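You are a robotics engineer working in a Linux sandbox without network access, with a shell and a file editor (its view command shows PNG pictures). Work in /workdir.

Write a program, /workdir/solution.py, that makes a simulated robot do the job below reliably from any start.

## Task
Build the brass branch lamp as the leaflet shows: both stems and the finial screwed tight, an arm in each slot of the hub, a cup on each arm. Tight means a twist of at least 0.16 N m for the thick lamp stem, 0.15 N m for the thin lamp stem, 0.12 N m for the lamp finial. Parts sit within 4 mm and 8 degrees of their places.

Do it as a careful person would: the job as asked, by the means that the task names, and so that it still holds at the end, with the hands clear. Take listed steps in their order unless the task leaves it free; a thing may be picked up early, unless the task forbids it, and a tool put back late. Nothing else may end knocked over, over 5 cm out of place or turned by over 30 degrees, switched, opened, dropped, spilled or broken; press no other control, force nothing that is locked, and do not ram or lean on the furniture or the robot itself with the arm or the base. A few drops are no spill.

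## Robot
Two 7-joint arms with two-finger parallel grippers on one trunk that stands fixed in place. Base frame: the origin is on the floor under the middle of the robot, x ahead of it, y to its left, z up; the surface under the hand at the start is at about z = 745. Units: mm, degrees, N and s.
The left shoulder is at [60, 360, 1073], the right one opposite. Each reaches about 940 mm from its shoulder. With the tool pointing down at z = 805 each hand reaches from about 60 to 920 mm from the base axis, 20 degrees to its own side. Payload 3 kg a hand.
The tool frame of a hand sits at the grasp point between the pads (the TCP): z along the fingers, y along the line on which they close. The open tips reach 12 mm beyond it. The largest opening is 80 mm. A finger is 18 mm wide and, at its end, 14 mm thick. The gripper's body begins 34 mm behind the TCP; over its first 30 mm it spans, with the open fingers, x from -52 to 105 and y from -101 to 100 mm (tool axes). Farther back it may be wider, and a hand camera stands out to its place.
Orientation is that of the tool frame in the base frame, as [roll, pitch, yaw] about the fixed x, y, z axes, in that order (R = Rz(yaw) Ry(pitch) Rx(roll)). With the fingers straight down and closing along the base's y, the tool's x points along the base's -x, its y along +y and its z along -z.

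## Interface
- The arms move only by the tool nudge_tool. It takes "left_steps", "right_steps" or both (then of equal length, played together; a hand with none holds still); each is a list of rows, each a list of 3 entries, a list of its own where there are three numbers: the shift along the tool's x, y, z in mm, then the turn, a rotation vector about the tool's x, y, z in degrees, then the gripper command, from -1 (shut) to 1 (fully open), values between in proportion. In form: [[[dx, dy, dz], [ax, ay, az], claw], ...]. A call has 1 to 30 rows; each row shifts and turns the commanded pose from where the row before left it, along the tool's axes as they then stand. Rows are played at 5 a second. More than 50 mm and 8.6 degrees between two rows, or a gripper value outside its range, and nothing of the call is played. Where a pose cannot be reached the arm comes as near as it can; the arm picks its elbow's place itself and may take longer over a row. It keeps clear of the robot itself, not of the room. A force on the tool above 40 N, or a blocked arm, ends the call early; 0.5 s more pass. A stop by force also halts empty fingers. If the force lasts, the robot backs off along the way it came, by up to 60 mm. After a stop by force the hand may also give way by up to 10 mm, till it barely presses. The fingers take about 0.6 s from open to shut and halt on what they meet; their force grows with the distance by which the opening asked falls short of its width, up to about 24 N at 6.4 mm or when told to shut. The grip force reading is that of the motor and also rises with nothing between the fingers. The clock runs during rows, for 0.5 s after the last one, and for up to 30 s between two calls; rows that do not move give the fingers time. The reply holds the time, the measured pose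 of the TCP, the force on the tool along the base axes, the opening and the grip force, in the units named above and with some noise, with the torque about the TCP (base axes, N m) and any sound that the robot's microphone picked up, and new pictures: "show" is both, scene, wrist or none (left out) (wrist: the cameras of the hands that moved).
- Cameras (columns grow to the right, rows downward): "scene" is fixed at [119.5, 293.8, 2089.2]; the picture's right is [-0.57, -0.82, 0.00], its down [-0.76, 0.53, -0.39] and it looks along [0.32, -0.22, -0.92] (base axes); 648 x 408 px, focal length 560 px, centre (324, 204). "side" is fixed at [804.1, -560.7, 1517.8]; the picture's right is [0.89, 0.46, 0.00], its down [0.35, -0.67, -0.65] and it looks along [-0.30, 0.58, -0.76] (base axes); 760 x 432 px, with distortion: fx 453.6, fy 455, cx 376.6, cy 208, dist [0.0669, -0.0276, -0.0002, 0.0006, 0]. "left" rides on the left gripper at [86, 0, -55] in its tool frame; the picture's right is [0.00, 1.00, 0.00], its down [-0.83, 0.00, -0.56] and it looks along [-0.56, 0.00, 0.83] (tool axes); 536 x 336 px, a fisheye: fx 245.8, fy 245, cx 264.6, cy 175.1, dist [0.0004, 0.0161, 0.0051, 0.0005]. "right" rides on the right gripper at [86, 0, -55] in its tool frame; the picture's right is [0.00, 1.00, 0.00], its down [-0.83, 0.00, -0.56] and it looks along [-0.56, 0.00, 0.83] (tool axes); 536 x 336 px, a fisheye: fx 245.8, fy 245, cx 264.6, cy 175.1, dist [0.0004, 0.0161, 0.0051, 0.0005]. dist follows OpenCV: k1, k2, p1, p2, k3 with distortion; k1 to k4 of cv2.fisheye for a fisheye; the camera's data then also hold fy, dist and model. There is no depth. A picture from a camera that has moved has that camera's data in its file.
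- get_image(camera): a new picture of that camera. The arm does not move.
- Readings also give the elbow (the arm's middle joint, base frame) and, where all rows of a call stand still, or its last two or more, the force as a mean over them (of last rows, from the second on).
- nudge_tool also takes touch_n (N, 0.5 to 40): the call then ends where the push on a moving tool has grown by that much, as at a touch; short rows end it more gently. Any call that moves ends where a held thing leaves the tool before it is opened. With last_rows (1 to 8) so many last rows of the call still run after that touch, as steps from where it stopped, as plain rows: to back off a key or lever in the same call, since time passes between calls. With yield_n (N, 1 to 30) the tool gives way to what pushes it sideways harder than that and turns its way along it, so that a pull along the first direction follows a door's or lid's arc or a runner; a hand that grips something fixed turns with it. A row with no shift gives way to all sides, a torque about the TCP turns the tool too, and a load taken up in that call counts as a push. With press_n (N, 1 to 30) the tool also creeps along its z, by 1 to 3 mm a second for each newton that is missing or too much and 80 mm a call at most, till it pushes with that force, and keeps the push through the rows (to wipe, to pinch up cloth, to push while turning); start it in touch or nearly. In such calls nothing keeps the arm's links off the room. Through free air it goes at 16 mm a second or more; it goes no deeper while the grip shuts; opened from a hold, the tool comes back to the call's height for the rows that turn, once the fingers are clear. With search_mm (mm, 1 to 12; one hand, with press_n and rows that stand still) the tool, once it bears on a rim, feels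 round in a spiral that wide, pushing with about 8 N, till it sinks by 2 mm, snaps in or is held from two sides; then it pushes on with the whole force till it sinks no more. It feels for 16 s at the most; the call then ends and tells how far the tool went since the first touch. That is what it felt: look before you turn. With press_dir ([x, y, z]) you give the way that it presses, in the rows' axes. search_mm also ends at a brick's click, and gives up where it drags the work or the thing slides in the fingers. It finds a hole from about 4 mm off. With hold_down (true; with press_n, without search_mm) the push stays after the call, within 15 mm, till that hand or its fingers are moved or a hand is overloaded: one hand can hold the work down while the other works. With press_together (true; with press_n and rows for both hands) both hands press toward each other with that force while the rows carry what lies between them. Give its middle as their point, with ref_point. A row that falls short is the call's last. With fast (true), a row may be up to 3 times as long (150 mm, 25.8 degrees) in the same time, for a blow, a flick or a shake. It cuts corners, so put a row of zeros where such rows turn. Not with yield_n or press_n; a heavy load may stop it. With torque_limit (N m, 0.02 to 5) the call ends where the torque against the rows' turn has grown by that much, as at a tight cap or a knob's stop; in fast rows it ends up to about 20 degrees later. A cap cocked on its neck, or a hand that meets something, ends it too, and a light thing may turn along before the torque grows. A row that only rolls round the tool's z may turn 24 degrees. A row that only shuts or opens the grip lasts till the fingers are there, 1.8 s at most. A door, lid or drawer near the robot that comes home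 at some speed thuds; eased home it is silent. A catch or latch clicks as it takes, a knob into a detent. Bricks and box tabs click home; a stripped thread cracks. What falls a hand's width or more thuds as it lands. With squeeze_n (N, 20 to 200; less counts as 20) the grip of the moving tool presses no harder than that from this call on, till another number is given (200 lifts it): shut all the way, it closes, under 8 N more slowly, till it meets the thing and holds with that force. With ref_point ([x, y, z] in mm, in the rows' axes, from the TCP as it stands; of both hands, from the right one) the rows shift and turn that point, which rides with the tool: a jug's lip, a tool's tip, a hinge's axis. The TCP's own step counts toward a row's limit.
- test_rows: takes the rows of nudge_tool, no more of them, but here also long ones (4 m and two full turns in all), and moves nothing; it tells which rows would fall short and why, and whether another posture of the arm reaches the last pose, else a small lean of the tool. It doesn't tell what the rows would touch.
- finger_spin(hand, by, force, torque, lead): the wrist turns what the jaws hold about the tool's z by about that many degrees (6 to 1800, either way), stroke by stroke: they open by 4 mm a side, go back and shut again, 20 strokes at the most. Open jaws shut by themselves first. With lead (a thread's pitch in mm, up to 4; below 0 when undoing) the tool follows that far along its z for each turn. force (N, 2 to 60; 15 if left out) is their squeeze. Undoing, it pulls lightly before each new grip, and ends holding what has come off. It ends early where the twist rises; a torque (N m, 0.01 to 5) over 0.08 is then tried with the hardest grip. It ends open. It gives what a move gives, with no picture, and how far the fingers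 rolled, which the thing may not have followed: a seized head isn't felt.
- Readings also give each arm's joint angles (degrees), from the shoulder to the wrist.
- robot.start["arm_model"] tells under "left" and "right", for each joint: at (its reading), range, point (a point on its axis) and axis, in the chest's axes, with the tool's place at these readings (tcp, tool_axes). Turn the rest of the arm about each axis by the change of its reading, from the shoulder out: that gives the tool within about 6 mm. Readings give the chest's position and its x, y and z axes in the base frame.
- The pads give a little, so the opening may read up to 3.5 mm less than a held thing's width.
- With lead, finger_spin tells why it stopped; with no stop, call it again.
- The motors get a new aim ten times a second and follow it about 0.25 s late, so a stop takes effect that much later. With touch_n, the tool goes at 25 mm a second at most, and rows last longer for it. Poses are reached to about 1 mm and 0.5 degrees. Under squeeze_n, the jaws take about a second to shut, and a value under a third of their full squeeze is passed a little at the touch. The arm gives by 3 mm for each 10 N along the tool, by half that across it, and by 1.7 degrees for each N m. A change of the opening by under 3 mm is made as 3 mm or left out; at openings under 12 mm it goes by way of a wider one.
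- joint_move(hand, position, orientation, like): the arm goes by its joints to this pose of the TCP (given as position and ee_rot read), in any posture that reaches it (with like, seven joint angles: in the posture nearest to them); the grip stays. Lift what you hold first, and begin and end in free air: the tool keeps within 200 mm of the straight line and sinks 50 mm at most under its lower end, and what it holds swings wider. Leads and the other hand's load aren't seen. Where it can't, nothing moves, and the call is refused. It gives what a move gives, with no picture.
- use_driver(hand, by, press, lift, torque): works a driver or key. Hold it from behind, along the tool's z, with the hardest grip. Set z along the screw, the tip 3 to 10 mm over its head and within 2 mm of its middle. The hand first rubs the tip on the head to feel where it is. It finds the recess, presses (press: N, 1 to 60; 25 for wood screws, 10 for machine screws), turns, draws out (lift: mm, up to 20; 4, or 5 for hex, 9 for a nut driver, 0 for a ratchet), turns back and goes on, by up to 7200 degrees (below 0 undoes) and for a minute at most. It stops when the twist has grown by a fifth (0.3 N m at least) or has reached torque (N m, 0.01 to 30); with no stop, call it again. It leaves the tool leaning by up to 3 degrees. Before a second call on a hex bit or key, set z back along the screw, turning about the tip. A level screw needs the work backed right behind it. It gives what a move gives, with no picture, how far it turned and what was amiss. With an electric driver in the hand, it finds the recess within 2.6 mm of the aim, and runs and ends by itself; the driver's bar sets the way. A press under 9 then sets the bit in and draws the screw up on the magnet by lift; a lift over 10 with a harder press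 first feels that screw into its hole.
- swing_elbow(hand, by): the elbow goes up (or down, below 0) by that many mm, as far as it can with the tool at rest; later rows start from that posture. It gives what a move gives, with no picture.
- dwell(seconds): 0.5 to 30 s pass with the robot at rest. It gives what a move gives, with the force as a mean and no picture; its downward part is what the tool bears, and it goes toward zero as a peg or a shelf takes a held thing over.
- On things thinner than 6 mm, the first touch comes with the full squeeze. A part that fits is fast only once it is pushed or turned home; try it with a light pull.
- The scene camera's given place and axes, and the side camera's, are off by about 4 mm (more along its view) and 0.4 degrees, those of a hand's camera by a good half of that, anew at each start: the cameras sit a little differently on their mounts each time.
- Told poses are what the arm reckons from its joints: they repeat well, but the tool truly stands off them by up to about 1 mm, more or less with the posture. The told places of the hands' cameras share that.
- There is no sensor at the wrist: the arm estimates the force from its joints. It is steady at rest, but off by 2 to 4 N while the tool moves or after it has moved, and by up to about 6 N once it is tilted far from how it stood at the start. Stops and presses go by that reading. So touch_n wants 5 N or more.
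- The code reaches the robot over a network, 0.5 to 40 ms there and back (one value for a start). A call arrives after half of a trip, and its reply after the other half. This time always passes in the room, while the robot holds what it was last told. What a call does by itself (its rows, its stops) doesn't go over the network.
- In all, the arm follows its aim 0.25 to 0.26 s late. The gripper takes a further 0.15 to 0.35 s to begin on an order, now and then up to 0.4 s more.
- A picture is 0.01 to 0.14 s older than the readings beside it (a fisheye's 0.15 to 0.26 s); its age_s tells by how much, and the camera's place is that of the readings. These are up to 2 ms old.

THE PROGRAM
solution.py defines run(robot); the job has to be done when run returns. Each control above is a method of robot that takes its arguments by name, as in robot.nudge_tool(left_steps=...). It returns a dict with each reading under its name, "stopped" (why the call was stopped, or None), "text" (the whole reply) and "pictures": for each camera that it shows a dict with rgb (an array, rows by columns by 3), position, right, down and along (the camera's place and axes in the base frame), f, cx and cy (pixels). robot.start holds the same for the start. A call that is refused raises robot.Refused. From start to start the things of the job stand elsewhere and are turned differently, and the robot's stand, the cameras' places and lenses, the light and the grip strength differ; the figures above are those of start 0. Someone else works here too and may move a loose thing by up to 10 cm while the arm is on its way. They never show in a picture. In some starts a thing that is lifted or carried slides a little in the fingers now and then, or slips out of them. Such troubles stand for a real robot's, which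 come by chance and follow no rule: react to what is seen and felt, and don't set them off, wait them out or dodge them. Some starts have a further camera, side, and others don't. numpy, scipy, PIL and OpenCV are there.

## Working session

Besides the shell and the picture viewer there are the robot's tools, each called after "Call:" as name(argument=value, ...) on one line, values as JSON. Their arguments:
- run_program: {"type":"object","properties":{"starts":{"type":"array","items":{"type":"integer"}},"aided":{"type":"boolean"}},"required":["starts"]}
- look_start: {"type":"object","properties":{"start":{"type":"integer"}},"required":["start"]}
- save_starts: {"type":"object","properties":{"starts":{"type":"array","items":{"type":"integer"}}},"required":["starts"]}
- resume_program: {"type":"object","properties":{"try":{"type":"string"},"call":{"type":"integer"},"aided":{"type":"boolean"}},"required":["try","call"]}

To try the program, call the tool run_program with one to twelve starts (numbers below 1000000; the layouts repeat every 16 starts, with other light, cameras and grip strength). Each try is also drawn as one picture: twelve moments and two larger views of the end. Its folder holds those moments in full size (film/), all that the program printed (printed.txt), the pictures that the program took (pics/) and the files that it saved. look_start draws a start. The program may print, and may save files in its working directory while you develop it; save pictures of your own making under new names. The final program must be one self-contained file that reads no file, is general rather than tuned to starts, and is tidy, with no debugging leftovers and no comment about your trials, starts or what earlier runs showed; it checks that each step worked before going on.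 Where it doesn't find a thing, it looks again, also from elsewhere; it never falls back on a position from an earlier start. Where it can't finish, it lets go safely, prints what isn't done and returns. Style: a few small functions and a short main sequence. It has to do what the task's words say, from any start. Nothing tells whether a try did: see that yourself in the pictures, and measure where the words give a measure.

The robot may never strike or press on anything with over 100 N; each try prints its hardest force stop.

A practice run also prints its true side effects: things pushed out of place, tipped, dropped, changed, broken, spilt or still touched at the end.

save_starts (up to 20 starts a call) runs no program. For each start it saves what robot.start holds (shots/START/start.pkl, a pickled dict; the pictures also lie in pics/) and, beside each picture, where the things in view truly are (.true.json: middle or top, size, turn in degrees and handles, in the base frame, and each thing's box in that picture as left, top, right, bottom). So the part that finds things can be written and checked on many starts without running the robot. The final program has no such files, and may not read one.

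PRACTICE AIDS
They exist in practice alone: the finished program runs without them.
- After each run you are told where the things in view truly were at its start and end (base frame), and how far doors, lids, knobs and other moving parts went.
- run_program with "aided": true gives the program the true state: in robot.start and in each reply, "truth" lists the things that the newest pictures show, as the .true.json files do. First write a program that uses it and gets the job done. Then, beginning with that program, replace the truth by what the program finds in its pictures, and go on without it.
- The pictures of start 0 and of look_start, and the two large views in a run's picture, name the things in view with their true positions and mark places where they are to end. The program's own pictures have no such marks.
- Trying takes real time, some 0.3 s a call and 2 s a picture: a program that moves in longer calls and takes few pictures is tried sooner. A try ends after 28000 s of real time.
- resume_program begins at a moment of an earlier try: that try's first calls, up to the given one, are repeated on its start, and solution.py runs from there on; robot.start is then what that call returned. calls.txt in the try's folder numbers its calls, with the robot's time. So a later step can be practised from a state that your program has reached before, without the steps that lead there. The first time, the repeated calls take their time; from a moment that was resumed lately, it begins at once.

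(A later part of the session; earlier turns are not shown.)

```bash
cd /workdir && wc -l src/* && cat src/a_geom.py src/b_shapes.py src/c_vision.py
```

```text
   85 src/a_geom.py
  126 src/b_shapes.py
  141 src/c_vision.py
  143 src/d_search.py
   68 src/e_kin.py
   48 src/f_body.py
  114 src/g_hand.py
  154 src/h_bench.py
   94 src/i_plan.py
  155 src/j_carry.py
  112 src/k_fit.py
   98 src/l_main.py
 1338 total
"""Builds the brass branch lamp in the leaflet's order.

Poses are 4 x 4 matrices in the base frame; lengths are in mm and angles in degrees.
"""
import time
import warnings
from collections import namedtuple
from functools import cache
from itertools import product

import cv2
import numpy as np
from scipy.sparse.csgraph import dijkstra
from scipy.spatial import ConvexHull, cKDTree
from scipy.spatial.distance import cdist
from scipy.spatial.transform import Rotation

X, Y, Z = np.eye(3)
TABLE, BOARD = 745, 753   # heights of the table and of the green board on it


class Trouble(Exception):
    """A step has not worked."""


# ---------------------------------------------------------------- poses

def pose(rotation=np.eye(3), position=(0, 0, 0)):
    rotation, position = np.asarray(rotation, float), np.asarray(position, float)
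    out = np.zeros(np.broadcast_shapes(rotation.shape[:-2], position.shape[:-1]) + (4, 4))
    out[..., :3, :3], out[..., :3, 3], out[..., 3, 3] = rotation, position, 1
    return out


def shift(x=0, y=0, z=0):
    return pose(position=np.stack(np.broadcast_arrays(x, y, z), -1))


def turn(axis, angle=1):
    vector = np.multiply.outer(angle, axis)
    matrices = Rotation.from_rotvec(vector.reshape(-1, 3), degrees=True).as_matrix()
    return pose(matrices.reshape(vector.shape + (3,)))


def inverse(frame):
    return np.linalg.inv(frame)


def apply(frame, points):
    """One point, or rows of points, carried by a pose or by each of many poses."""
    moved = np.asarray(points) @ np.swapaxes(frame[..., :3, :3], -1, -2)
    return moved + (frame[..., :3, 3] if np.ndim(points) == 1 else frame[..., None, :3, 3])


def rotation_vector(frame):
    return Rotation.from_matrix(frame[..., :3, :3]).as_rotvec(degrees=True)


def norm(vectors):
    return np.linalg.norm(vectors, axis=-1)


def gap(a, b):
    """The distance and the angle between two poses."""
    return norm(a[..., :3, 3] - b[..., :3, 3]), norm(rotation_vector(inverse(a) @ b))


def between(a, b, share):
    """The poses at these shares of the straight way from a to b."""
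    path = a @ turn(rotation_vector(inverse(a) @ b), share)
    path[..., :3, 3] += np.multiply.outer(share, (b - a)[:3, 3])
    return path


def line(a, b, step=25):
    """Poses from a, left out, straight to b."""
    count = int(np.ceil(max(*np.divide(gap(a, b), (step, 8)), 1)))
    return between(a, b, np.arange(1, count + 1) / count)


def yaws(step):
    return turn(Z, np.arange(0, 360, step))


DOWN = turn(Y, 180)


# ---------------------------------------------------------------- shapes

def box(xs, ys, zs):
    return np.array([(x, y, z) for x in xs for y in ys for z in zs], float)


def lathe(profile, sides=24):
    """The convex pieces of a turned part, from its radii and heights."""
    run = np.diff(profile, axis=0)
    hollows = 1 + np.flatnonzero(run[:-1, 0] * run[1:, 1] < run[:-1, 1] * run[1:, 0])
    ends, ring = [0, *hollows, len(run)], apply(yaws(360 / sides), X)
    return [np.vstack([r * ring + z * Z for r, z in profile[a:b + 1]]) for a, b in zip(ends, ends[1:])]


def plates(*outlines):
    return [np.array([(x, y, z) for x, z in corners for y in (-2.1, 2.1)]) for corners in outlines]


def skin(pieces, step):
    """Points on the surface of convex pieces, about a step apart."""
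    random, points = np.random.default_rng(0), list(pieces)
    for piece in pieces:
        faces = piece[ConvexHull(piece).simplices]
        areas = norm(np.cross(faces[:, 1] - faces[:, 0], faces[:, 2] - faces[:, 0]))
        chosen = random.choice(len(faces), int(3 * areas.sum() / step ** 2), p=areas / areas.sum())
        points.append((random.dirichlet([0.6] * 3, len(chosen))[:, None] @ faces[chosen])[:, 0])
    points = np.vstack(points)
    return points[np.unique(np.floor(points / step), axis=0, return_index=True)[1]]


class Outline:
    """Convex pieces, as a camera sees them: brass, or dark on brass."""

    def __init__(self, pieces, dark=False):
        self.pieces, self.dark, self.corners = pieces, dark, np.vstack(pieces)
        ends = np.cumsum([len(piece) for piece in pieces])
        self.spans = list(zip([0, *ends], ends))
        self.middle = (self.corners.min(0) + self.corners.max(0)) / 2
        self.outlines = [self]


class Shape(Outline):
    """A kind of part.

    rests:   its attitudes when it lies about; core is a point well inside it
    grasps:  poses of the tool on it and the widths there; seating counts the first ones, which may seat it
    step:    the turn about its axis after which it looks the same
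    seat:    how far above its carrier it sits; entry is how far it slides down to get there
    thread:  how far it is then screwed down; twist is the torque that it needs, in N m
    """

    def __init__(self, name, pieces, core, rests, grasps, seating=1, step=30, seat=0, entry=0, thread=0, twist=0):
        super().__init__(pieces)
        self.name, self.core, self.rests, self.step = name, np.array(core, float), rests, step
        self.seat, self.entry, self.thread, self.twist = seat, entry, thread, twist
        self.cloud, self.turns = skin(pieces, 3.5), yaws(step)
        self.grasps, self.widths = (np.array(column) for column in zip(*grasps))
        self.seating = np.arange(len(grasps)) < seating


def leaning(*angles):
    return list(turn(Y, np.array(angles)))


def across(height, width, *leans):
    """Grasps across a turned part: from its top (a lean of 0), its side or its bottom."""
    return [(shift(z=height) @ lean @ DOWN, width) for lean in leaning(*leans)]


def by_faces(x, z, *leans, sides=(0, 180)):
    """Grasps on the two faces of an arm, with the camera toward its tab (side 0) or toward its pin."""
    return [(shift(x, 0, z) @ lean @ turn(Z, side) @ DOWN, 4.2) for lean in leaning(*leans) for side in sides]


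def by_edges(x, z, slope, width, *leans):
    """Grasps on two edges of an arm, from either face."""
    return [(shift(x, 0, z) @ turn(Y, slope) @ turn(X, face) @ shift(z=6) @ lean @ turn(Z, side) @ DOWN, width)
            for lean in leaning(*leans) for face in (90, -90) for side in (0, 180)]


FOOT = Shape("foot", lathe([(65.5, 0), (66.1, 5), (61, 8), (40, 14), (15, 26), (18, 28), (18, 32), (4.5, 32), (4.5, 41)], 48),
             (0, 0, 5), leaning(0), across(38, 36, 0))
THICK = Shape("thick stem", lathe([(17.9, 0), (17.9, 10.6), (9.6, 15.7), (16.1, 23), (16.1, 42.9), (9.1, 51), (16.9, 56.2),
                                   (16.9, 60.2), (3.9, 60.2), (3.9, 89.7)]),
              (0, 0, 30), leaning(0, 90), across(61, 33.8, 0) + across(31, 32.2, -90, -72, 118),
              seat=32, entry=9, thread=5, twist=0.16)
HUB = Shape("hub", lathe([(29.8, 0), (29.8, 20), (28.1, 21.7)], 40),
            (0, 0, 11), leaning(0, 180, 90), [(turn(Z, yaw) @ shift(z=16) @ DOWN, 60) for yaw in (0, 36)]
            + across(6, 60, 180) + across(11, 60, -90, 90), seating=2, step=72, seat=60, entry=30)
THIN = Shape("thin stem", lathe([(11.9, 0), (11.9, 10.5), (7.2, 16.5), (12.2, 23.7), (12.2, 43.5), (6.1, 52.1), (11, 59.3),
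                                 (11, 62.5), (3, 62.5), (3, 94.2)]),
             (0, 0, 33), leaning(0, 90), across(66, 22, 0) + across(33, 24.5, -90, -72, 118),
             seat=22, entry=8, thread=6, twist=0.15)
DISH = Shape("dish", lathe([(20.6, 0), (30.7, 7.5), (37, 13.8)], 10) + lathe([(9, 0), (9, 24)]),
             (0, 0, 10), leaning(0, 180, 162), across(25, 18, 0) + across(7, 70, 180, 162),
             step=36, seat=62, entry=32)
FINIAL = Shape("finial", lathe([(8.8, 0), (8.8, 10.6), (6.2, 13.3), (12.2, 18.4), (12.2, 30), (3.9, 41.2), (1.2, 47.8)]),
               (0, 0, 24), leaning(0, 92), across(29, 24.5, 0) + across(3, 17.6, -90, -75, 118),
               seat=24, entry=8, thread=6, twist=0.12)
CUP = Shape("cup", lathe([(12, 0), (12, 1.6), (6.5, 4), (6.5, 8)]) + lathe([(6.7, 8), (13.5, 12.1), (19.1, 18.9), (22, 26.6)], 10),
            (0, 0, 20), leaning(0, 180, 66), across(26, 42, 0) + across(1, 24, 180, -66, -90, 90),
            step=36, seat=12, entry=10.5)

PIN = shift(x=32)   # where an arm carries its cup
ARM_SEATING = [grasp for x, z, lean in [(13, 1, 20), (11, 1, 24), (10, 1, 28), (8, 2, 33), (6, 3, 40)]
               for grasp in by_faces(x, z, lean, sides=[180])]
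ARM = Shape("arm", plates([(-43, -3.9), (-43, -19.3), (-41.4, -22.5), (-34.4, -22.5), (-32.8, -19.3), (-32.8, -3.9)],
                          [(-43, -3.9), (-43, 10.4), (-28.2, 15.5), (-13.3, 10), (-23.9, -3.9)],
                          [(-23.9, -3.9), (-13.3, 10), (4.8, 4.6), (5.5, -12.8), (-10.8, -9.5)],
                          [(4.8, 4.6), (17.7, 5.5), (21.8, -8.9), (5.5, -12.8)],
                          [(17.7, 5.5), (24.7, 9.5), (37.3, 9.5), (36, 2.2), (21.8, -8.9)])
            + [apply(PIN, piece) for piece in lathe([(7.7, 9.5), (7.7, 12), (3, 12), (3, 20.2), (1.5, 22.4)], 16)],
            (-3, 0, -3), leaning(2, 14) + list(turn(Y, -4) @ turn(X, np.array([90, -90]))),
            ARM_SEATING + by_faces(8, 0, 0, 12) + by_faces(-24, 9, -45, sides=[0]) + by_faces(-36, 3, -100)
            + by_edges(-37.9, -21, 90, 10.2, 0, 12) + by_edges(-3, -2, 14, 17.5, 0, -20, 20) + by_edges(12, -3, -9, 16.5, 0),
            seating=len(ARM_SEATING), step=360, entry=18.6)

SLOTS = Outline(list(apply(yaws(72), box((15.2, 24.8), (-2.05, 2.05), [22]))), dark=True)
HUB.outlines.append(SLOTS)
IN_SLOTS = yaws(72) @ shift(58, 0, 25.9)   # the poses of the arms on the hub
RACK = shift(np.arange(-120, 101, 55), 235, 0)   # the blocks that hold arms, from the board's middle
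IN_RACK = RACK @ turn(Z, -90) @ shift(38, 0, 22.7) @ turn(Y, 2)
COLUMN = [THICK, HUB, THIN, DISH, FINIAL]
KIT = {FOOT: 1, DISH: 1, HUB: 1, THICK: 1, CUP: 5, THIN: 1, ARM: 5, FINIAL: 1}


# ---------------------------------------------------------------- pictures

MOUNT = pose(np.transpose([[0, 1, 0], [-0.829, 0, -0.559], [-0.559, 0, 0.829]]), [86, 0, -55])
BRASS_COLOUR = np.array([0.76, 0.6, 0.25])
BRASS, DARK = 3, 4   # a view's layers after red, green and blue

# A fitted pose, the share of the outline that matches, and by how many the matching points outnumber the others.
Fit = namedtuple("Fit", "pose support merit")


class View:
    """One picture of a hand's camera, with the balls that stand for the robot blanked out."""

    def __init__(self, picture, hand, balls=np.zeros((0, 4))):
        self.hand = hand
        self.told = pose(np.transpose([picture[k] for k in ("right", "down", "along")]), picture["position"])
        self.focal = np.array([picture["f"], picture["fy"]])
        self.centre = np.array([picture["cx"], picture["cy"]])
        self.bend = np.r_[picture["dist"][3::-1], 1]
        rgb = cv2.GaussianBlur(picture["rgb"].astype(np.float32), (0, 0), 0.5)
        red, green, blue = cv2.split(rgb + 3)
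        brass = 0.5 + (np.minimum(0.58 * green, 0.8 * green - 0.21 * red) - blue) / green / 0.2
        dark = 2 - 3 * red / cv2.morphologyEx(red, cv2.MORPH_CLOSE, np.ones((21, 21)))
        self.layers = np.dstack([rgb, np.clip(brass, 0, 1), np.clip(dark, 0, 1)])
        rows, columns = np.indices(green.shape)
        self.open = np.uint8(np.hypot(columns - self.centre[0], rows - self.centre[1]) < 1.12 * self.focal[0])
        self.open[[0, 1, -2, -1]] = self.open[:, [0, 1, -2, -1]] = 0
        offsets = balls[:, :3] - self.frame[:3, 3]
        ahead = offsets @ self.frame[:3, 2] > 35
        sizes = self.focal[0] * balls[ahead, 3] / norm(offsets[ahead])
        for x, y, size in np.rint(np.c_[self.project(balls[ahead, :3]), sizes]).astype(int).tolist():
            cv2.circle(self.open, (x, y), size, 0, -1)

    @property
    def frame(self):
        return self.told @ self.hand.camera_error

    def project(self, points):
        frame = self.frame
        local = (points - frame[:3, 3]) @ frame[:3, :3]
        off = np.hypot(local[..., 0], local[..., 1]) + 1e-9
        angle = np.arctan2(off, local[..., 2])
        scale = angle * np.polyval(self.bend, np.minimum(angle, 1.4) ** 2) / off
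        return self.centre + self.focal * local[..., :2] * scale[..., None]


def sample(layers, pixels):
    return cv2.remap(np.ascontiguousarray(layers), pixels.astype(np.float32), None, cv2.INTER_LINEAR)


def rim(view, shape, place):
    """Points on the outline of a shape, in its own frame, and their outward normals in the picture."""
    pixels = view.project(apply(place, shape.corners)).astype(np.float32)
    hulls = [first + cv2.convexHull(pixels[first:last], returnPoints=False)[:, 0] for first, last in shape.spans]
    tail, head = np.concatenate(hulls), np.concatenate([np.roll(hull, -1) for hull in hulls])
    run = pixels[head] - pixels[tail]
    length = norm(run) + 1e-9
    normals = run[:, ::-1] * [1, -1] / length[:, None]
    ends = np.cumsum(length)
    marks = np.arange(0, ends[-1], max(2, ends[-1] / 900))
    edge = np.searchsorted(ends, marks)
    share = ((ends[edge] - marks) / length[edge])[:, None]
    spots = pixels[head[edge]] - share * run[edge]
    beyond = (spots + 0.2 * normals[edge]) @ normals.T - (pixels[tail] * normals).sum(1)
    starts = np.cumsum([0] + [len(hull) for hull in hulls[:-1]])
    keep = (np.maximum.reduceat(beyond, starts, axis=1).min(1) > 0) & (sample(view.open, spots[None])[0] > 0)
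    edge, share = edge[keep], share[keep]
    rim.last = tail[edge], head[edge], share   #DEV
    return share * shape.corners[tail[edge]] + (1 - share) * shape.corners[head[edge]], normals[edge]


def find_edges(view, pixels, normals, reach, dark):
    """How far along each normal the shape ends, whether that edge is plain, and whether brass hides it."""
    offsets = np.arange(-reach - 2, reach + 2.1, 0.5)
    spots = pixels[:, None] + offsets[:, None] * normals[:, None]
    profile = sample(view.layers, spots)
    change = profile[:, 5:-3, :3] - profile[:, 3:-5, :3]
    gleam = 0 if dark else change @ BRASS_COLOUR
    change = np.sqrt(np.maximum((change ** 2).sum(2) - 0.9 * gleam ** 2, 0))
    inside = profile[..., DARK if dark else BRASS]
    step = np.maximum(inside[:, :-8], inside[:, 2:-6]) - np.minimum(inside[:, 8:], inside[:, 6:-2])
    score = change / (change.max(1, keepdims=True) + 1e-6) * np.clip(2 * step - 0.4, 0, 1)
    score /= 1 + (offsets[4:-4] / (1.5 * reach)) ** 2
    best = np.clip(score.argmax(1), 1, score.shape[1] - 2)
    before, peak, after = (score[np.arange(len(best)), best + i] for i in (-1, 0, 1))
    fine = np.clip((after - before) / (2 * (2 * peak - before - after) + 1e-6), -1, 1)
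    middle = len(offsets) // 2
    hidden = (profile[:, middle - 3:middle + 5, BRASS].min(1) > 0.5) & (not dark)
    return offsets[4 + best] + 0.5 * fine, peak > 0.3, hidden


def measure(view, shape, place, reach):
    """Weighted errors along an outline, their slopes and points, and how many points match and how many should."""
    local, normals = rim(view, shape, place)
    if not len(local) or shape.dark and apply(inverse(place), view.frame[:3, 3])[2] < 50:
        return np.zeros(0), np.zeros((0, 3)), np.zeros((0, 3)), 0, 0
    points = apply(place, local)
    pixels = view.project(points + np.vstack([np.zeros(3), 0.1 * np.eye(3)])[:, None])
    error, plain, hidden = find_edges(view, pixels[0], normals, reach, shape.dark)
    weight = plain / np.sqrt(1 + (error / (0.22 * reach)) ** 2) / (0.4 + 0.2 * reach)
    weight *= np.clip(2.4 - 2 * np.abs(error) / reach, 0, 1)
    slopes = ((pixels[1:] - pixels[0]) * normals).sum(2).T / 0.1
    good = plain & (np.abs(error) < 1.3)
    measure.last = pixels[0], normals, error, weight   #DEV
    return weight * error, weight[:, None] * slopes, points, good.sum(), (good | ~hidden).sum()


def change_slopes(slopes, points, frame):
    """The slopes for shifts along and turns about a frame's axes."""
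    turns = np.radians(np.cross(points - frame[:3, 3], slopes))
    return np.hstack([slopes @ frame[:3, :3], turns @ frame[:3, :3]])


def changed(change):
    return shift(*change[:3]) @ turn(change[3:])


def fit(shape, guess, views, doubt, pivot=None, start=np.zeros(6), reaches=(8, 6, 5, 4, 3, 3)):
    """Fits a shape to the views; doubt is the uncertainty of the guess along and about the axes of the pivot."""
    pivot = pose(position=apply(guess, shape.middle)) if pivot is None else pivot
    prior, change = np.diag(np.array(doubt, float) ** -2), start
    for reach in reaches:
        place = pivot @ changed(change) @ inverse(pivot) @ guess
        errors, slopes, points, good, seen = zip(*[measure(view, outline, place, reach)
                                                   for view in views for outline in shape.outlines])
        slopes = change_slopes(np.vstack(slopes), np.vstack(points), pivot @ shift(*change[:3]))
        change = change + np.linalg.solve(slopes.T @ slopes + prior, slopes.T @ np.concatenate(errors) - prior @ change)
    return Fit(pivot @ changed(change) @ inverse(pivot) @ guess, sum(good) / (sum(seen) + 12), 2 * sum(good) - sum(seen))


def locate(shape, guess, views, doubt, pivot=None):
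    """Like fit, but where the outline matches badly it also starts from poses round the guess."""
    best = fit(shape, guess, views, doubt, pivot)
    for start in np.random.default_rng(0).uniform(-2.5, 2.5, (24, 6)) * doubt:
        if best.support > 0.72:
            break
        other = fit(shape, guess, views, doubt, pivot, start)
        best = other if other.merit > best.merit + 5 else best
    return best
```

```bash
cd /workdir && cat src/d_search.py src/e_kin.py src/f_body.py
```

```text
# ---------------------------------------------------------------- finding the parts

class Brass:
    """How surely each small cell over the board is brass, from what several views show along it."""

    CELL = np.array([2.0, 2.0, 4.0])

    def __init__(self, views, board):
        self.origin = np.r_[board - [300, 600], TABLE - 4]
        size = (300, 600, 29)
        axes = [self.origin[i] + 2 * (np.arange(0, size[i], 4) + 1.5) for i in (0, 1)]
        coarse = np.stack(np.meshgrid(self.origin[2] + 4 * np.arange(size[2]), *axes, indexing="ij"), -1)
        total, count = np.zeros((2, size[2], size[0], size[1]), np.float32)
        for view in views:
            brass = cv2.dilate(view.layers[..., BRASS], np.ones((2, 2))) * view.open
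            layers = np.dstack([brass, view.open]).astype(np.float32)
            for level, pixels in enumerate(view.project(coarse[..., [1, 2, 0]]).astype(np.float32)):
                seen = sample(layers, cv2.resize(pixels, None, fx=4, fy=4))
                total[level] += seen[..., 0]
                count[level] += seen[..., 1]
        self.cells = np.ascontiguousarray(np.moveaxis((total / np.maximum(count, 2)) ** 2, 0, 2))
        self.free = np.zeros(size[:2], bool)
        self.free[45:240, 45:-45] = True

    def index(self, offsets):
        return np.rint(offsets / self.CELL).astype(int) @ (np.array(self.cells.strides) // 4)

    def columns(self, points):
        return tuple(np.rint((points[:, :2] - self.origin[:2]) / 2).astype(int).T)

    def claim(self, shape, place):
        for x, y in zip(*self.columns(apply(place, shape.cloud))):
            self.free[max(x - 1, 0):x + 2, max(y - 1, 0):y + 2] = False

    def match(self, shape, attitude, floor):
        """Scores and poses of a part that rests in this way, one for each place where it might."""
        core = apply(attitude, shape.core)
        points = apply(attitude, shape.cloud) - core
        around = np.vstack(apply(yaws(45), 5 * X)[:, None] + points)
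        around = around[cKDTree(points[:, :2]).query(around[:, :2])[0] > 4.3]
        turns = turn(Z, np.arange(0, shape.step if abs(attitude[2, 2]) > 0.9999 else 360, 8))
        inner, outer = (self.index(apply(turns, np.random.default_rng(0).choice(p, 70))) for p in (points, around))
        height = floor - points[:, 2].min()
        cells = np.argwhere((self.cells[:, :, round((height - self.origin[2]) / 4)] > 0.4) & self.free)
        spots = np.c_[cells * 2 + self.origin[:2], np.full(len(cells), height)]
        flat, anchors = self.cells.ravel(), self.index(spots - self.origin)[:, None]
        spot, yaw = np.nonzero(flat[anchors[..., None] + inner[:, :12]].mean(2) > 0.45)
        scores = flat[anchors[spot] + inner[yaw]].mean(1) - flat[anchors[spot] + outer[yaw]].mean(1)
        keep = scores > 0.25
        return scores[keep], pose(position=spots[spot[keep]]) @ turns[yaw[keep]] @ shift(*-core) @ attitude


FLAT, ASKEW = [6, 6, 0.3, 0.3, 0.3, 15], [6, 6, 4, 7, 7, 15]


def fit_resting(shape, guess, views):
    """Fits a part that rests flat, or else one that leans on something."""
    best = fit(shape, guess, views, FLAT)
    if 0.3 < best.support < 0.85:
        askew = fit(shape, best.pose, views, ASKEW)
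        best = max(best, askew._replace(merit=0.85 * askew.merit), key=lambda result: result.merit)
    return best


def search(brass, views, shape, wanted, floors, likely=np.zeros((0, 4, 4))):
    """Finds up to so many parts of a shape, trying the likely poses first; returns their poses."""
    matches = [brass.match(shape, attitude, floor) for attitude in shape.rests for floor in floors]
    scores, poses = (np.concatenate(column) for column in zip((np.full(len(likely), 9), likely), *matches))
    favour = np.where(poses[:, 2, 2] > 0.999, 1.1, 1)
    scores, middles, found = scores * favour, apply(poses, shape.middle), []
    for _ in range(wanted + len(likely) + 4):
        scores *= brass.free[brass.columns(apply(poses, shape.core))]
        if len(found) == wanted or not scores.any():
            break
        near = np.flatnonzero((norm(middles - middles[scores.argmax()]) < 16) & (scores > 0.65 * scores.max()))
        top = scores.max()   #DEV
        fits = []
        while len(fits) < 8 and scores[near].any():
            best = near[scores[near].argmax()]
            result = fit_resting(shape, poses[best], views)
            fits.append(result._replace(merit=result.merit * favour[best]))
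            distance, angle = gap(poses[near], poses[best])
            scores[near[(distance < 12) & (angle < 10)]] = 0
        best = max(fits, key=lambda result: result.merit)
        search.log.append((shape, best.pose, [round(float(f[1]), 2) for f in fits], top))  #DEV
        if best.support > 0.6:
            found.append(best.pose)
            brass.claim(shape, best.pose)
    return found
search.log = []  #DEV


def find_board(views):
    """The middle of the green board."""
    xs, ys = np.arange(200, 1100, 2.0), np.arange(-700, 800, 2.0)
    grid = np.stack(np.broadcast_arrays(xs[:, None], ys, BOARD), -1)
    votes = np.zeros(grid.shape[:2], np.float32)
    for view in views:
        red, green, blue = cv2.split(view.layers[..., :3])
        votes += sample(np.float32(np.where((green > 1.25 * red + 3) & (green > 1.1 * blue), 1, -1) * view.open), view.project(grid))
    cover = cv2.blur(np.clip(votes, -1, 1), (401, 161), borderType=cv2.BORDER_CONSTANT)
    row, column = np.unravel_index(cover.argmax(), cover.shape)
    return np.array([xs[row], ys[column]])


def landmarks(brass):
    """Rough poses of the round parts that stand upright on the board."""
    found = []
    for shape in (FOOT, DISH, HUB, THICK, CUP):
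        scores, poses = brass.match(shape, np.eye(4), BOARD)
        for _ in range(KIT[shape]):
            if scores.max(initial=0) > 0.5:
                found.append((shape, poses[scores.argmax()]))
                brass.claim(*found[-1])
                scores *= norm(poses[:, :2, 3] - found[-1][1][:2, 3]) > 35
    return found


def calibrate(views, parts):
    """Finds how the cameras sit on their mounts, along with the poses of parts that stand on the board."""
    hands = list(dict.fromkeys(view.hand for view in views))
    prior = np.diag(np.array([3, 3, 4, 0.4, 0.4, 0.4] * len(hands) + [9, 9, 0.1, 0.1, 0.1, 20] * len(parts)) ** -2.0)
    change = np.zeros((len(hands) + len(parts), 6))
    for reach in (14, 12, 10, 8, 6, 4, 3, 3):
        normal, pull = prior.copy(), -prior @ change.ravel()
        for number, (shape, place) in enumerate(parts, len(hands)):
            place = shift(*change[number, :3]) @ place @ turn(change[number, 3:])
            for view in views:
                errors, slopes, points, good, seen = measure(view, shape, place, reach)
                if reach < 5 and good < 0.5 * seen:
                    continue
                rows = np.zeros((len(errors),) + change.shape)
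                rows[:, number] = change_slopes(slopes, points, pose(position=place[:3, 3]))
                rows[:, hands.index(view.hand)] = -change_slopes(slopes, points, view.frame)
                rows = rows.reshape(len(errors), change.size)
                normal += rows.T @ rows
                pull += rows.T @ errors
        change += np.linalg.solve(normal, pull).reshape(-1, 6)
        for hand, error in zip(hands, change):
            hand.camera_error = changed(error)
    return change  #DEV


# ---------------------------------------------------------------- arms

class Chain:
    """The kinematics of one arm."""

    def __init__(self, start, name):
        model = start["arm_model"][name]
        chest = pose(np.transpose(start["chest axes"]), start["chest position"])
        axes = np.array(model["axis"]) @ chest[:3, :3].T
        self.axes = axes / norm(axes)[:, None]
        self.points = apply(chest, model["point"])
        self.cross = np.cross(np.eye(3), self.axes[:, None])
        self.at = np.array(model["at"])
        self.tool = chest @ pose(Rotation.from_matrix(np.transpose(model["tool_axes"])).as_matrix(), model["tcp"])
        self.spin = np.sign(self.axes[6] @ self.tool[:3, 2])   # the last joint's way for a clockwise roll
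        self.low, self.high = np.transpose(model["range"]) + [[6], [-6]]
        self.low[[3, 5]] = 36, 4   # short of a stretched elbow and a straight wrist
        self.wound_back = (self.low[6] + self.high[6]) / 2 - 140 * self.spin   # its angle before a stroke of screwing

    def forward(self, joints):
        """The tool's poses, and the points and axes of the joints, for rows of joint angles."""
        angle = np.radians(joints - self.at)[..., None, None]
        turns = np.eye(3) + np.sin(angle) * self.cross + (1 - np.cos(angle)) * (self.cross @ self.cross)
        moves = pose(turns, self.points - (turns @ self.points[..., None])[..., 0])
        for i in range(1, 7):
            moves[:, i] = moves[:, i - 1] @ moves[:, i]
        points = apply(moves, self.points[:, None])[:, :, 0]
        return moves[:, 6] @ self.tool, points, (moves[..., :3, :3] @ self.axes[..., None])[..., 0]

    def solve(self, goals, seeds, rounds=8):
        """Joint angles near the seeds for the tool's poses, and how awkward they are: endlessly if out of reach."""
        joints, free = np.array(np.broadcast_to(seeds, (len(goals), 7)), float), [0, 1, 3, 4, 5]
        for _ in range(rounds):
            tool, points, axes = self.forward(joints)
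            error = np.hstack([(goals - tool)[:, :3, 3] / 300, (goals - tool)[:, :3, 2]])
            slope = np.dstack([np.cross(axes, tool[:, None, :3, 3] - points) / 300, np.cross(axes, tool[:, None, :3, 2])])
            slope = slope[:, free]
            step = np.linalg.solve(slope @ np.swapaxes(slope, 1, 2) + 2e-3 * np.eye(5), slope @ error[..., None])[..., 0]
            step = np.degrees(step) / np.maximum(1, np.abs(step).max(1, keepdims=True) / 0.7)
            joints[:, free] = np.clip(joints[:, free] + step, self.low[free], self.high[free])
        roll, middle = inverse(tool) @ goals, (self.low[6] + self.high[6]) / 2
        joints[:, 6] += self.spin * np.degrees(np.arctan2(roll[:, 1, 0], roll[:, 0, 0]))
        joints[:, 6] = middle + (joints[:, 6] - middle + 180) % 360 - 180
        spare = np.minimum(joints - self.low, self.high - joints)
        awkward = (np.clip(2 - spare / 12, 0, None) ** 2).sum(1) + np.abs(joints[:, 2]) / 60
        return joints, np.where((norm(error) < 0.004) & (spare[:, 6] > 0), awkward, np.inf)

    def reach(self, goals):
        """Like solve, with the elbow upright or, where that is awkward, swung to either side."""
        joints, awkward = self.solve(goals, [0, 20, 0, 110, 0, 60, 0], 11)
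        for swing in (-30, 30):
            bad = np.flatnonzero(awkward > 0.6)
            other, cost = self.solve(goals[bad], [-swing / 2, 20, swing, 110, 0, 60, 0], 11)
            better = cost < awkward[bad]
            joints[bad[better]], awkward[bad[better]] = other[better], cost[better]
        return joints, awkward

    def links(self, joints):
        """For each row of joint angles, the balls that cover the arm down to its wrist."""
        tool, points, axes = self.forward(joints)
        shoulder, elbow, wrist = points[:, 0], points[:, 3], points[:, 5]
        balls = [(shoulder + share * (elbow - shoulder), 85) for share in (0.4, 0.7, 1)]
        balls += [(elbow + share * (wrist - elbow), 65) for share in (0.2, 0.4, 0.6, 0.8, 1)]
        balls += [(elbow + share * (wrist - elbow) + 70 * axes[:, 5], 55) for share in (0.7, 0.85, 1)]
        balls += [(apply(tool, -207 * Z), 65)]
        return np.stack([as_balls(*ball) for ball in balls], 1)


# ---------------------------------------------------------------- the room that a hand takes

BODY = np.array([[(-30, 30), (-102, 102), (-150, -34)],     # palm
                 [(-52, 0), (-18, 18), (-85, -45)],         # plug
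                 [(65, 105), (-22, 22), (-78, -34)],        # camera
                 [(0, 85), (-12, 12), (-105, -60)],         # its bracket
                 [(-45, 45), (-45, 45), (-262, -90)]])      # wrist
FINGER = np.array([[(-9, 9), (0, 16), (-7, 12)], [(-10, 10), (6, 23), (-16, -7)], [(-10, 10), (6, 27), (-34, -16)]])
BODY_SKIN, FINGER_SKIN = skin([box(*b) for b in BODY], 13), skin([box(*b) for b in FINGER], 3.5)
BODY_CORNERS, FINGER_CORNERS = (np.vstack([box(*b) for b in boxes]) for boxes in (BODY, FINGER))
PLAY = 7   # how far each finger opens beyond what it is to take


def as_balls(points, radius=0):
    return np.concatenate([points, np.full(points.shape[:-1] + (1,), radius)], -1)


def finger_points(width, points=FINGER_SKIN):
    one = points + width / 2 * Y
    return np.vstack([one, one * [1, -1, 1]])


def hand_balls(tool, *widths):
    """Balls that cover a hand with its fingers at these openings."""
    fingers = np.vstack([finger_points(width) for width in widths])
    return np.vstack([as_balls(apply(tool, BODY_SKIN)), as_balls(apply(tool, fingers))])


def hand_room(tools, widths, balls, play=PLAY):
    """How near a hand at each of these poses comes to the balls, with its fingers shut to a width or opened."""
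    local = inverse(tools)[:, :3].astype(np.float32) @ np.c_[balls[:, :3], np.ones(len(balls))].T.astype(np.float32)
    x, y, z = local[:, 0], np.abs(local[:, 1]), local[:, 2]
    beside = y - np.float32(np.reshape(widths, (-1, 1)) / 2)
    beside -= np.clip(beside - 10, 0, play)
    room = np.full(x.shape, 99 + balls[:, 3], np.float32)
    for boxes, offsets in ((BODY, (x, y, z)), (FINGER, (x, beside, z))):
        for limits in boxes.tolist():
            outside = [np.maximum(low - along, along - high) for along, (low, high) in zip(offsets, limits)]
            np.minimum(room, np.maximum(np.maximum(*outside[:2]), outside[2]), out=room)
    return (room - np.float32(balls[:, 3])).min(1, initial=99)


def ball_room(rows, balls):
    """How near each row of balls comes to the other balls."""
    gaps = (cdist(rows.reshape(-1, 4)[:, :3], balls[:, :3]) - balls[:, 3]).min(1, initial=999)
    return (gaps.reshape(rows.shape[:2]) - rows[..., 3]).min(1)
```

```bash
cd /workdir && cat src/g_hand.py src/h_bench.py
```

```text
# ---------------------------------------------------------------- parts and hands

class Part:
    """A part, at an offset from what carries it: another part, a hand or nothing."""

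    def __init__(self, shape, offset, carrier=None):
        self.shape, self.offset, self.carrier = shape, offset, carrier

    @property
    def pose(self):
        return self.carrier.pose @ self.offset if self.carrier else self.offset

    def put(self, place, carrier=None):
        self.offset, self.carrier = inverse(carrier.pose) @ place if carrier else place, carrier

    @property
    def cloud(self):
        return apply(self.pose, self.shape.cloud)


class Hand:
    """One arm with its gripper and its camera."""

    def __init__(self, robot, name):
        self.robot, self.name, self.chain = robot, name, Chain(robot.start, name)
        self.camera_error, self.opening = np.eye(4), 80
        self.part = self.hold = None   # what it holds, and by which of that shape's grasps
        self.read(robot.start)
        self.aim = self.pose

    def read(self, reply):
        position, angles, self.joints, self.width, self.force, self.torque = (
            np.array(reply[f"{self.name}_{key}"])
            for key in ("position", "ee_rot", "joint angles", "grip_width", "force", "wrist_torque"))
        self.pose = pose(Rotation.from_euler("xyz", angles, degrees=True).as_matrix(), position)
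        log_reply(self, reply)   #DEV
        return reply

    def play(self, path=(), still=0, **options):
        """Leads the tool through poses; tells whether nothing stopped it."""
        poses = np.array([self.aim, *path])
        steps = [*(inverse(poses[:-1]) @ poses[1:]), *[np.eye(4)] * still]
        rows = [[step[:3, 3].round(4).tolist(), rotation_vector(step).round(4).tolist(), float(self.opening / 40 - 1)]
                for step in steps]
        for first in range(0, len(rows), 30):
            reply = self.robot.nudge_tool(**{self.name + "_steps": rows[first:first + 30]}, show="none", **options)
            if self.read(reply)["stopped"]:
                break
        free = not reply["stopped"] and gap(self.pose, poses[-1])[0] < 8
        self.aim = poses[-1] if free and "press_n" not in options else self.pose
        return free

    def move(self, goal, step=25):
        if not self.play(line(self.aim, goal, step)):
            raise Trouble(f"the {self.name} hand was stopped on its way")

    def feel(self, goal, step=5, force=6):
        """Goes straight to a pose till something is in the way; returns how far short of it the tool stays."""
        for _ in range(5):
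            before = gap(self.pose, goal)[0]
            if self.play(line(self.aim, goal, step), touch_n=force) or not 2.5 < gap(self.pose, goal)[0] < before - 1.5:
                break
        return gap(self.pose, goal)[0]

    def swing(self, goal, joints):
        """Goes to a pose by the joints."""
        angles = Rotation.from_matrix(goal[:3, :3]).as_euler("xyz", degrees=True)
        try:
            reply = self.robot.joint_move(hand=self.name, position=goal[:3, 3].tolist(), orientation=angles.tolist(),
                                          like=joints.tolist())
        except self.robot.Refused as refusal:
            raise Trouble(f"the {self.name} arm refused a move: {refusal}")
        self.read(reply)
        self.aim = self.pose
        if reply["stopped"] or gap(self.pose, goal)[0] > 8:
            raise Trouble(f"the {self.name} arm was stopped on its way")

    def grip(self, opening, **options):
        self.opening = min(opening, 80)
        self.play(still=1, **options)

    def look(self):
        time.sleep(0.3)   # a picture is that old
        reply = self.read(self.robot.get_image(camera=self.name))
        masks = [hand_balls(hand.pose, hand.width) for hand in (self, self.other)]
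        for balls in masks:
            balls[:, 3] = np.where(np.arange(len(balls)) < len(BODY_SKIN), 9, 3)
        return View(reply["pictures"][self.name], self, np.vstack(masks))

    @property
    def empty(self):
        return not self.part or self.width < 0.4 * self.part.shape.widths[self.hold]

    @property
    def grasp(self):
        """The tool's pose on the part that it holds."""
        return inverse(self.part.offset)

    def balls(self, joints=None):
        """The whole arm as an obstacle: as it stands, or at these joint angles."""
        tool = self.pose if joints is None else self.chain.forward(joints[None])[0][0]
        links = self.chain.links((self.joints if joints is None else joints)[None])[0]
        return np.vstack([links[:-1], hand_balls(tool, self.width)])

    @property
    def parked(self):
        """Its joint angles when it is out of the way."""
        return np.array([-8, -20, 0, 140, 0, 60, np.clip(self.joints[6], -185, 95)])

    def effort(self, joints):
        """The cost of going to each row of joint angles, and of getting away again."""
        return np.abs(joints - self.joints).max(1) / 100 + norm((joints - self.parked)[:, :6]) / 60


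# ---------------------------------------------------------------- the bench

BACK = shift(z=np.array([0, -25, -60]))   # the way of the tool out of a grasp
BLOCKS = as_balls(np.vstack(apply(RACK, skin([box((-11, 11), (-16, 16), (0, 20))], 4))))
LEAFLET = as_balls(np.array([(170 + 0.736 * z, y, z - 8) for z in range(0, 270, 11) for y in range(-330, 331, 20)]))


class Bench:
    """What the robot knows: where the board is, which parts lie loose and which make up the lamp so far."""

    def __init__(self, robot):
        self.hands = left, right = Hand(robot, "left"), Hand(robot, "right")
        left.other, right.other = right, left
        self.board = find_board([View(robot.start["pictures"][hand.name], hand) for hand in self.hands])
        self.loose, self.lamp = [], []

    def mounted(self, shape):
        return [part for part in self.lamp if part.shape is shape]

    def obstacles(self, without=None):
        parts = self.loose + self.lamp + [hand.part for hand in self.hands if hand.part]
        fixed = np.vstack([BLOCKS, LEAFLET]) + [*self.board, BOARD, 0]
        return np.vstack([fixed] + [as_balls(part.cloud) for part in parts if part is not without])

    def height(self, points):
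        """How high the lowest of each row of points is above the board or the table."""
        on_board = (np.abs(points[..., :2] - self.board) < (163, 403)).all(-1)
        return (points[..., 2] - np.where(on_board, BOARD, TABLE)).min(-1)

    def tip_height(self, tools, widths):
        """The height of the fingers, shut to these widths or opened."""
        return self.height(np.hstack([apply(tools @ shift(y=side * (widths / 2 + play)), FINGER_CORNERS * [1, side, 1])
                                      for side in (-1, 1) for play in (0, PLAY)]))

    def room(self, hand, tools, joints, widths, balls, play=PLAY, load=np.zeros((0, 3))):
        """How near a hand, its arm and its load come to the balls or to the board, at each pose."""
        if not len(tools):
            return np.zeros(0)
        near = (np.abs(balls[:, :3] - tools[:, :3, 3].mean(0)) < np.ptp(tools[:, :3, 3], axis=0) + 270).all(1)
        sparse = (balls[:, 3] > 0) | (np.arange(len(balls)) % 5 == 0)
        arm = np.hstack([hand.chain.links(joints), as_balls(apply(tools, load), 2)])
        return np.min([hand_room(tools, widths, balls[near], play), ball_room(arm, balls[sparse]),
                       self.height(apply(tools, BODY_CORNERS)), self.height(arm[..., :3] - arm[..., 3:] * Z)], 0)

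    def rate(self, hand, ways, widths, without=None):
        """The cost of each way, a row of the tool's poses, and the joint angles at its poses."""
        balls = np.vstack([self.obstacles(without), hand.other.balls(hand.other.parked)[::3]])
        angles, awkward = hand.chain.reach(ways[:, 0])
        joints, room, widths = [], np.full(len(ways), 99.0), np.broadcast_to(widths, len(ways))
        for tools in np.swapaxes(ways, 0, 1):
            joints.append(hand.chain.solve(tools, angles, 5))
            awkward = np.where(np.abs(joints[-1][0] - angles).max(1) < 45, np.maximum(awkward, joints[-1][1]), np.inf)
            angles, live = joints[-1][0], np.isfinite(awkward) & (room > 1)
            room[live] = np.minimum(room[live], self.room(hand, tools[live], angles[live], widths[live], balls))
        return awkward + np.where(room > 1, 10 / np.maximum(room, 1), np.inf), np.stack([q for q, _ in joints], 1)


# ---------------------------------------------------------------- getting about

def travel(bench, hand, goal, joints):
    """Takes a hand through free air to a pose, by the quickest route that keeps clear of everything."""
    balls = np.vstack([bench.obstacles(hand.part), hand.other.balls()])
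    balls = balls[(balls[:, 3] > 0) | (np.arange(len(balls)) % 3 == 0)]
    load = apply(hand.part.offset, hand.part.shape.cloud[::8]) if hand.part else np.zeros((0, 3))

    def room(angles):
        tools = hand.chain.forward(angles)[0]
        tips = bench.tip_height(tools, np.full(len(tools), hand.width))
        return np.minimum(bench.room(hand, tools, angles, hand.width, balls, 0, load), tips), tools[:, :3, 3]

    def around(place, seed):
        steps = box((-70, 0), (0, 130 * np.sign(hand.chain.points[0, 1])), (0, 50, 110, 190))[1:]
        angles, awkward = hand.chain.solve(np.array([*shift(*steps.T) @ place, place @ BACK[2]]), seed)
        return angles[np.isfinite(awkward) & (np.abs(angles - seed).max(1) < 80)]

    def risk(first, last):
        rooms, spots = room(np.linspace(first, last, 4 + int(np.abs(first - last).max() / 5)))
        lack = (np.minimum(22, (end_rooms + 0.3 * cdist(spots, ends)).min(1)) - 4 - rooms).max()
        bulge = norm(spots - np.linspace(spots[0], spots[-1], len(spots))).max()
        sag = min(spots[0, 2], spots[-1, 2]) - spots[:, 2].min()
        return np.inf if lack > 9 or bulge > 150 or sag > 35 else 40 * max(lack, 0)

    end_rooms, ends = room(np.array([hand.joints, joints]))
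    half = (hand.joints + joints) / 2
    vias = np.vstack([around(hand.pose, hand.joints), around(goal, joints), half, (*hand.parked[:6], half[6])])
    stations = np.vstack([hand.joints, joints, vias[room(vias)[0] > 15]])
    costs = 30 + (np.abs(stations[:, None] - stations) * [2, 2, 1, 2, 1, 1, 1]).max(2)
    checked = set()
    while True:
        totals, onward = dijkstra(costs.T, indices=1, return_predecessors=True)
        if np.isinf(totals[0]):
            raise Trouble(f"the {hand.name} hand finds no clear route")
        route = [0]
        while route[-1] != 1:
            route.append(onward[route[-1]])
        legs = set(zip(route, route[1:])) - checked
        if not legs:
            break
        for leg in legs:
            costs[leg] += risk(*stations[list(leg)])
        checked |= legs
    log("  travel", hand.name, "vias", len(route) - 2, "checked", len(checked), "cost %.0f" % totals[0], "ends", end_rooms)  #DEV
    for via in stations[route[1:-1]]:
        hand.swing(hand.chain.forward(via[None])[0][0], via)
    hand.swing(goal, joints)


def park(bench, hand):
    if np.abs(hand.joints - hand.parked).max() > 12:
        travel(bench, hand, hand.chain.forward(hand.parked[None])[0][0], hand.parked)


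def peek(bench, hand, eye, heading, slope):
    """Takes a picture from a point, or from farther back if there is no room, looking along a heading and down a slope."""
    tool = shift(*eye) @ turn(Z, heading) @ DOWN @ turn(Y, slope - 56) @ shift(*-MOUNT[:3, 3])
    tools = shift(*np.outer(-(tool @ MOUNT)[:3, 2], np.arange(0, 200, 30))) @ tool
    cost, joints = bench.rate(hand, tools[:, None], hand.width, hand.part)
    best = np.argmin(cost + 0.15 * np.arange(len(cost)))
    if np.isinf(cost[best]):
        return []
    park(bench, hand.other)
    travel(bench, hand, tools[best], joints[best, 0])
    return [hand.look()]


# ---------------------------------------------------------------- looking round

def survey(bench, aside=0):
    """Looks over the whole board and finds the loose parts; the first time it also calibrates the cameras."""
    views, turned = [], []
    for hand, side in zip(bench.hands, (1, -1)):
        for x, y, slope in ((-110, 110, 75), (-40, 110, 58), (-40, 310, 58), (-110, 310, 75)):
            views += peek(bench, hand, (*bench.board + (x, side * y + aside), 985), 0, slope)
        for heading in (90, -90) * (not bench.lamp):
            turned += peek(bench, hand, (*bench.board + (-60, 250 * side + 20 - 86 * np.sign(heading)), 945), heading, 56)
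    if not bench.lamp:
        change = calibrate(views + turned, landmarks(Brass(views, bench.board)))
        log("calibration", change[:2].ravel())  #DEV
        bench.board = find_board(views)
    brass = Brass(views, bench.board)
    for place in search(brass, views, FOOT, 1, [BOARD]):
        bench.lamp = bench.lamp or [Part(FOOT, np.eye(4))]
        bench.lamp[0].offset = pose(bench.lamp[0].offset[:3, :3], (*place[:2, 3], BOARD))
    bench.loose = []
    for shape, count in list(KIT.items())[1:]:
        count -= len(bench.mounted(shape)) + sum(hand.part.shape is shape for hand in bench.hands if hand.part)
        tries = [([BOARD, BOARD - 4, BOARD + 20], shift(*bench.board, BOARD) @ IN_RACK) if shape is ARM else ([BOARD],), ([TABLE],)]
        for options in tries:
            places = search(brass, views, shape, count, *options) if count else []
            bench.loose += [Part(shape, place) for place in places]
            count -= len(places)
    log_bench(bench)  #DEV
```

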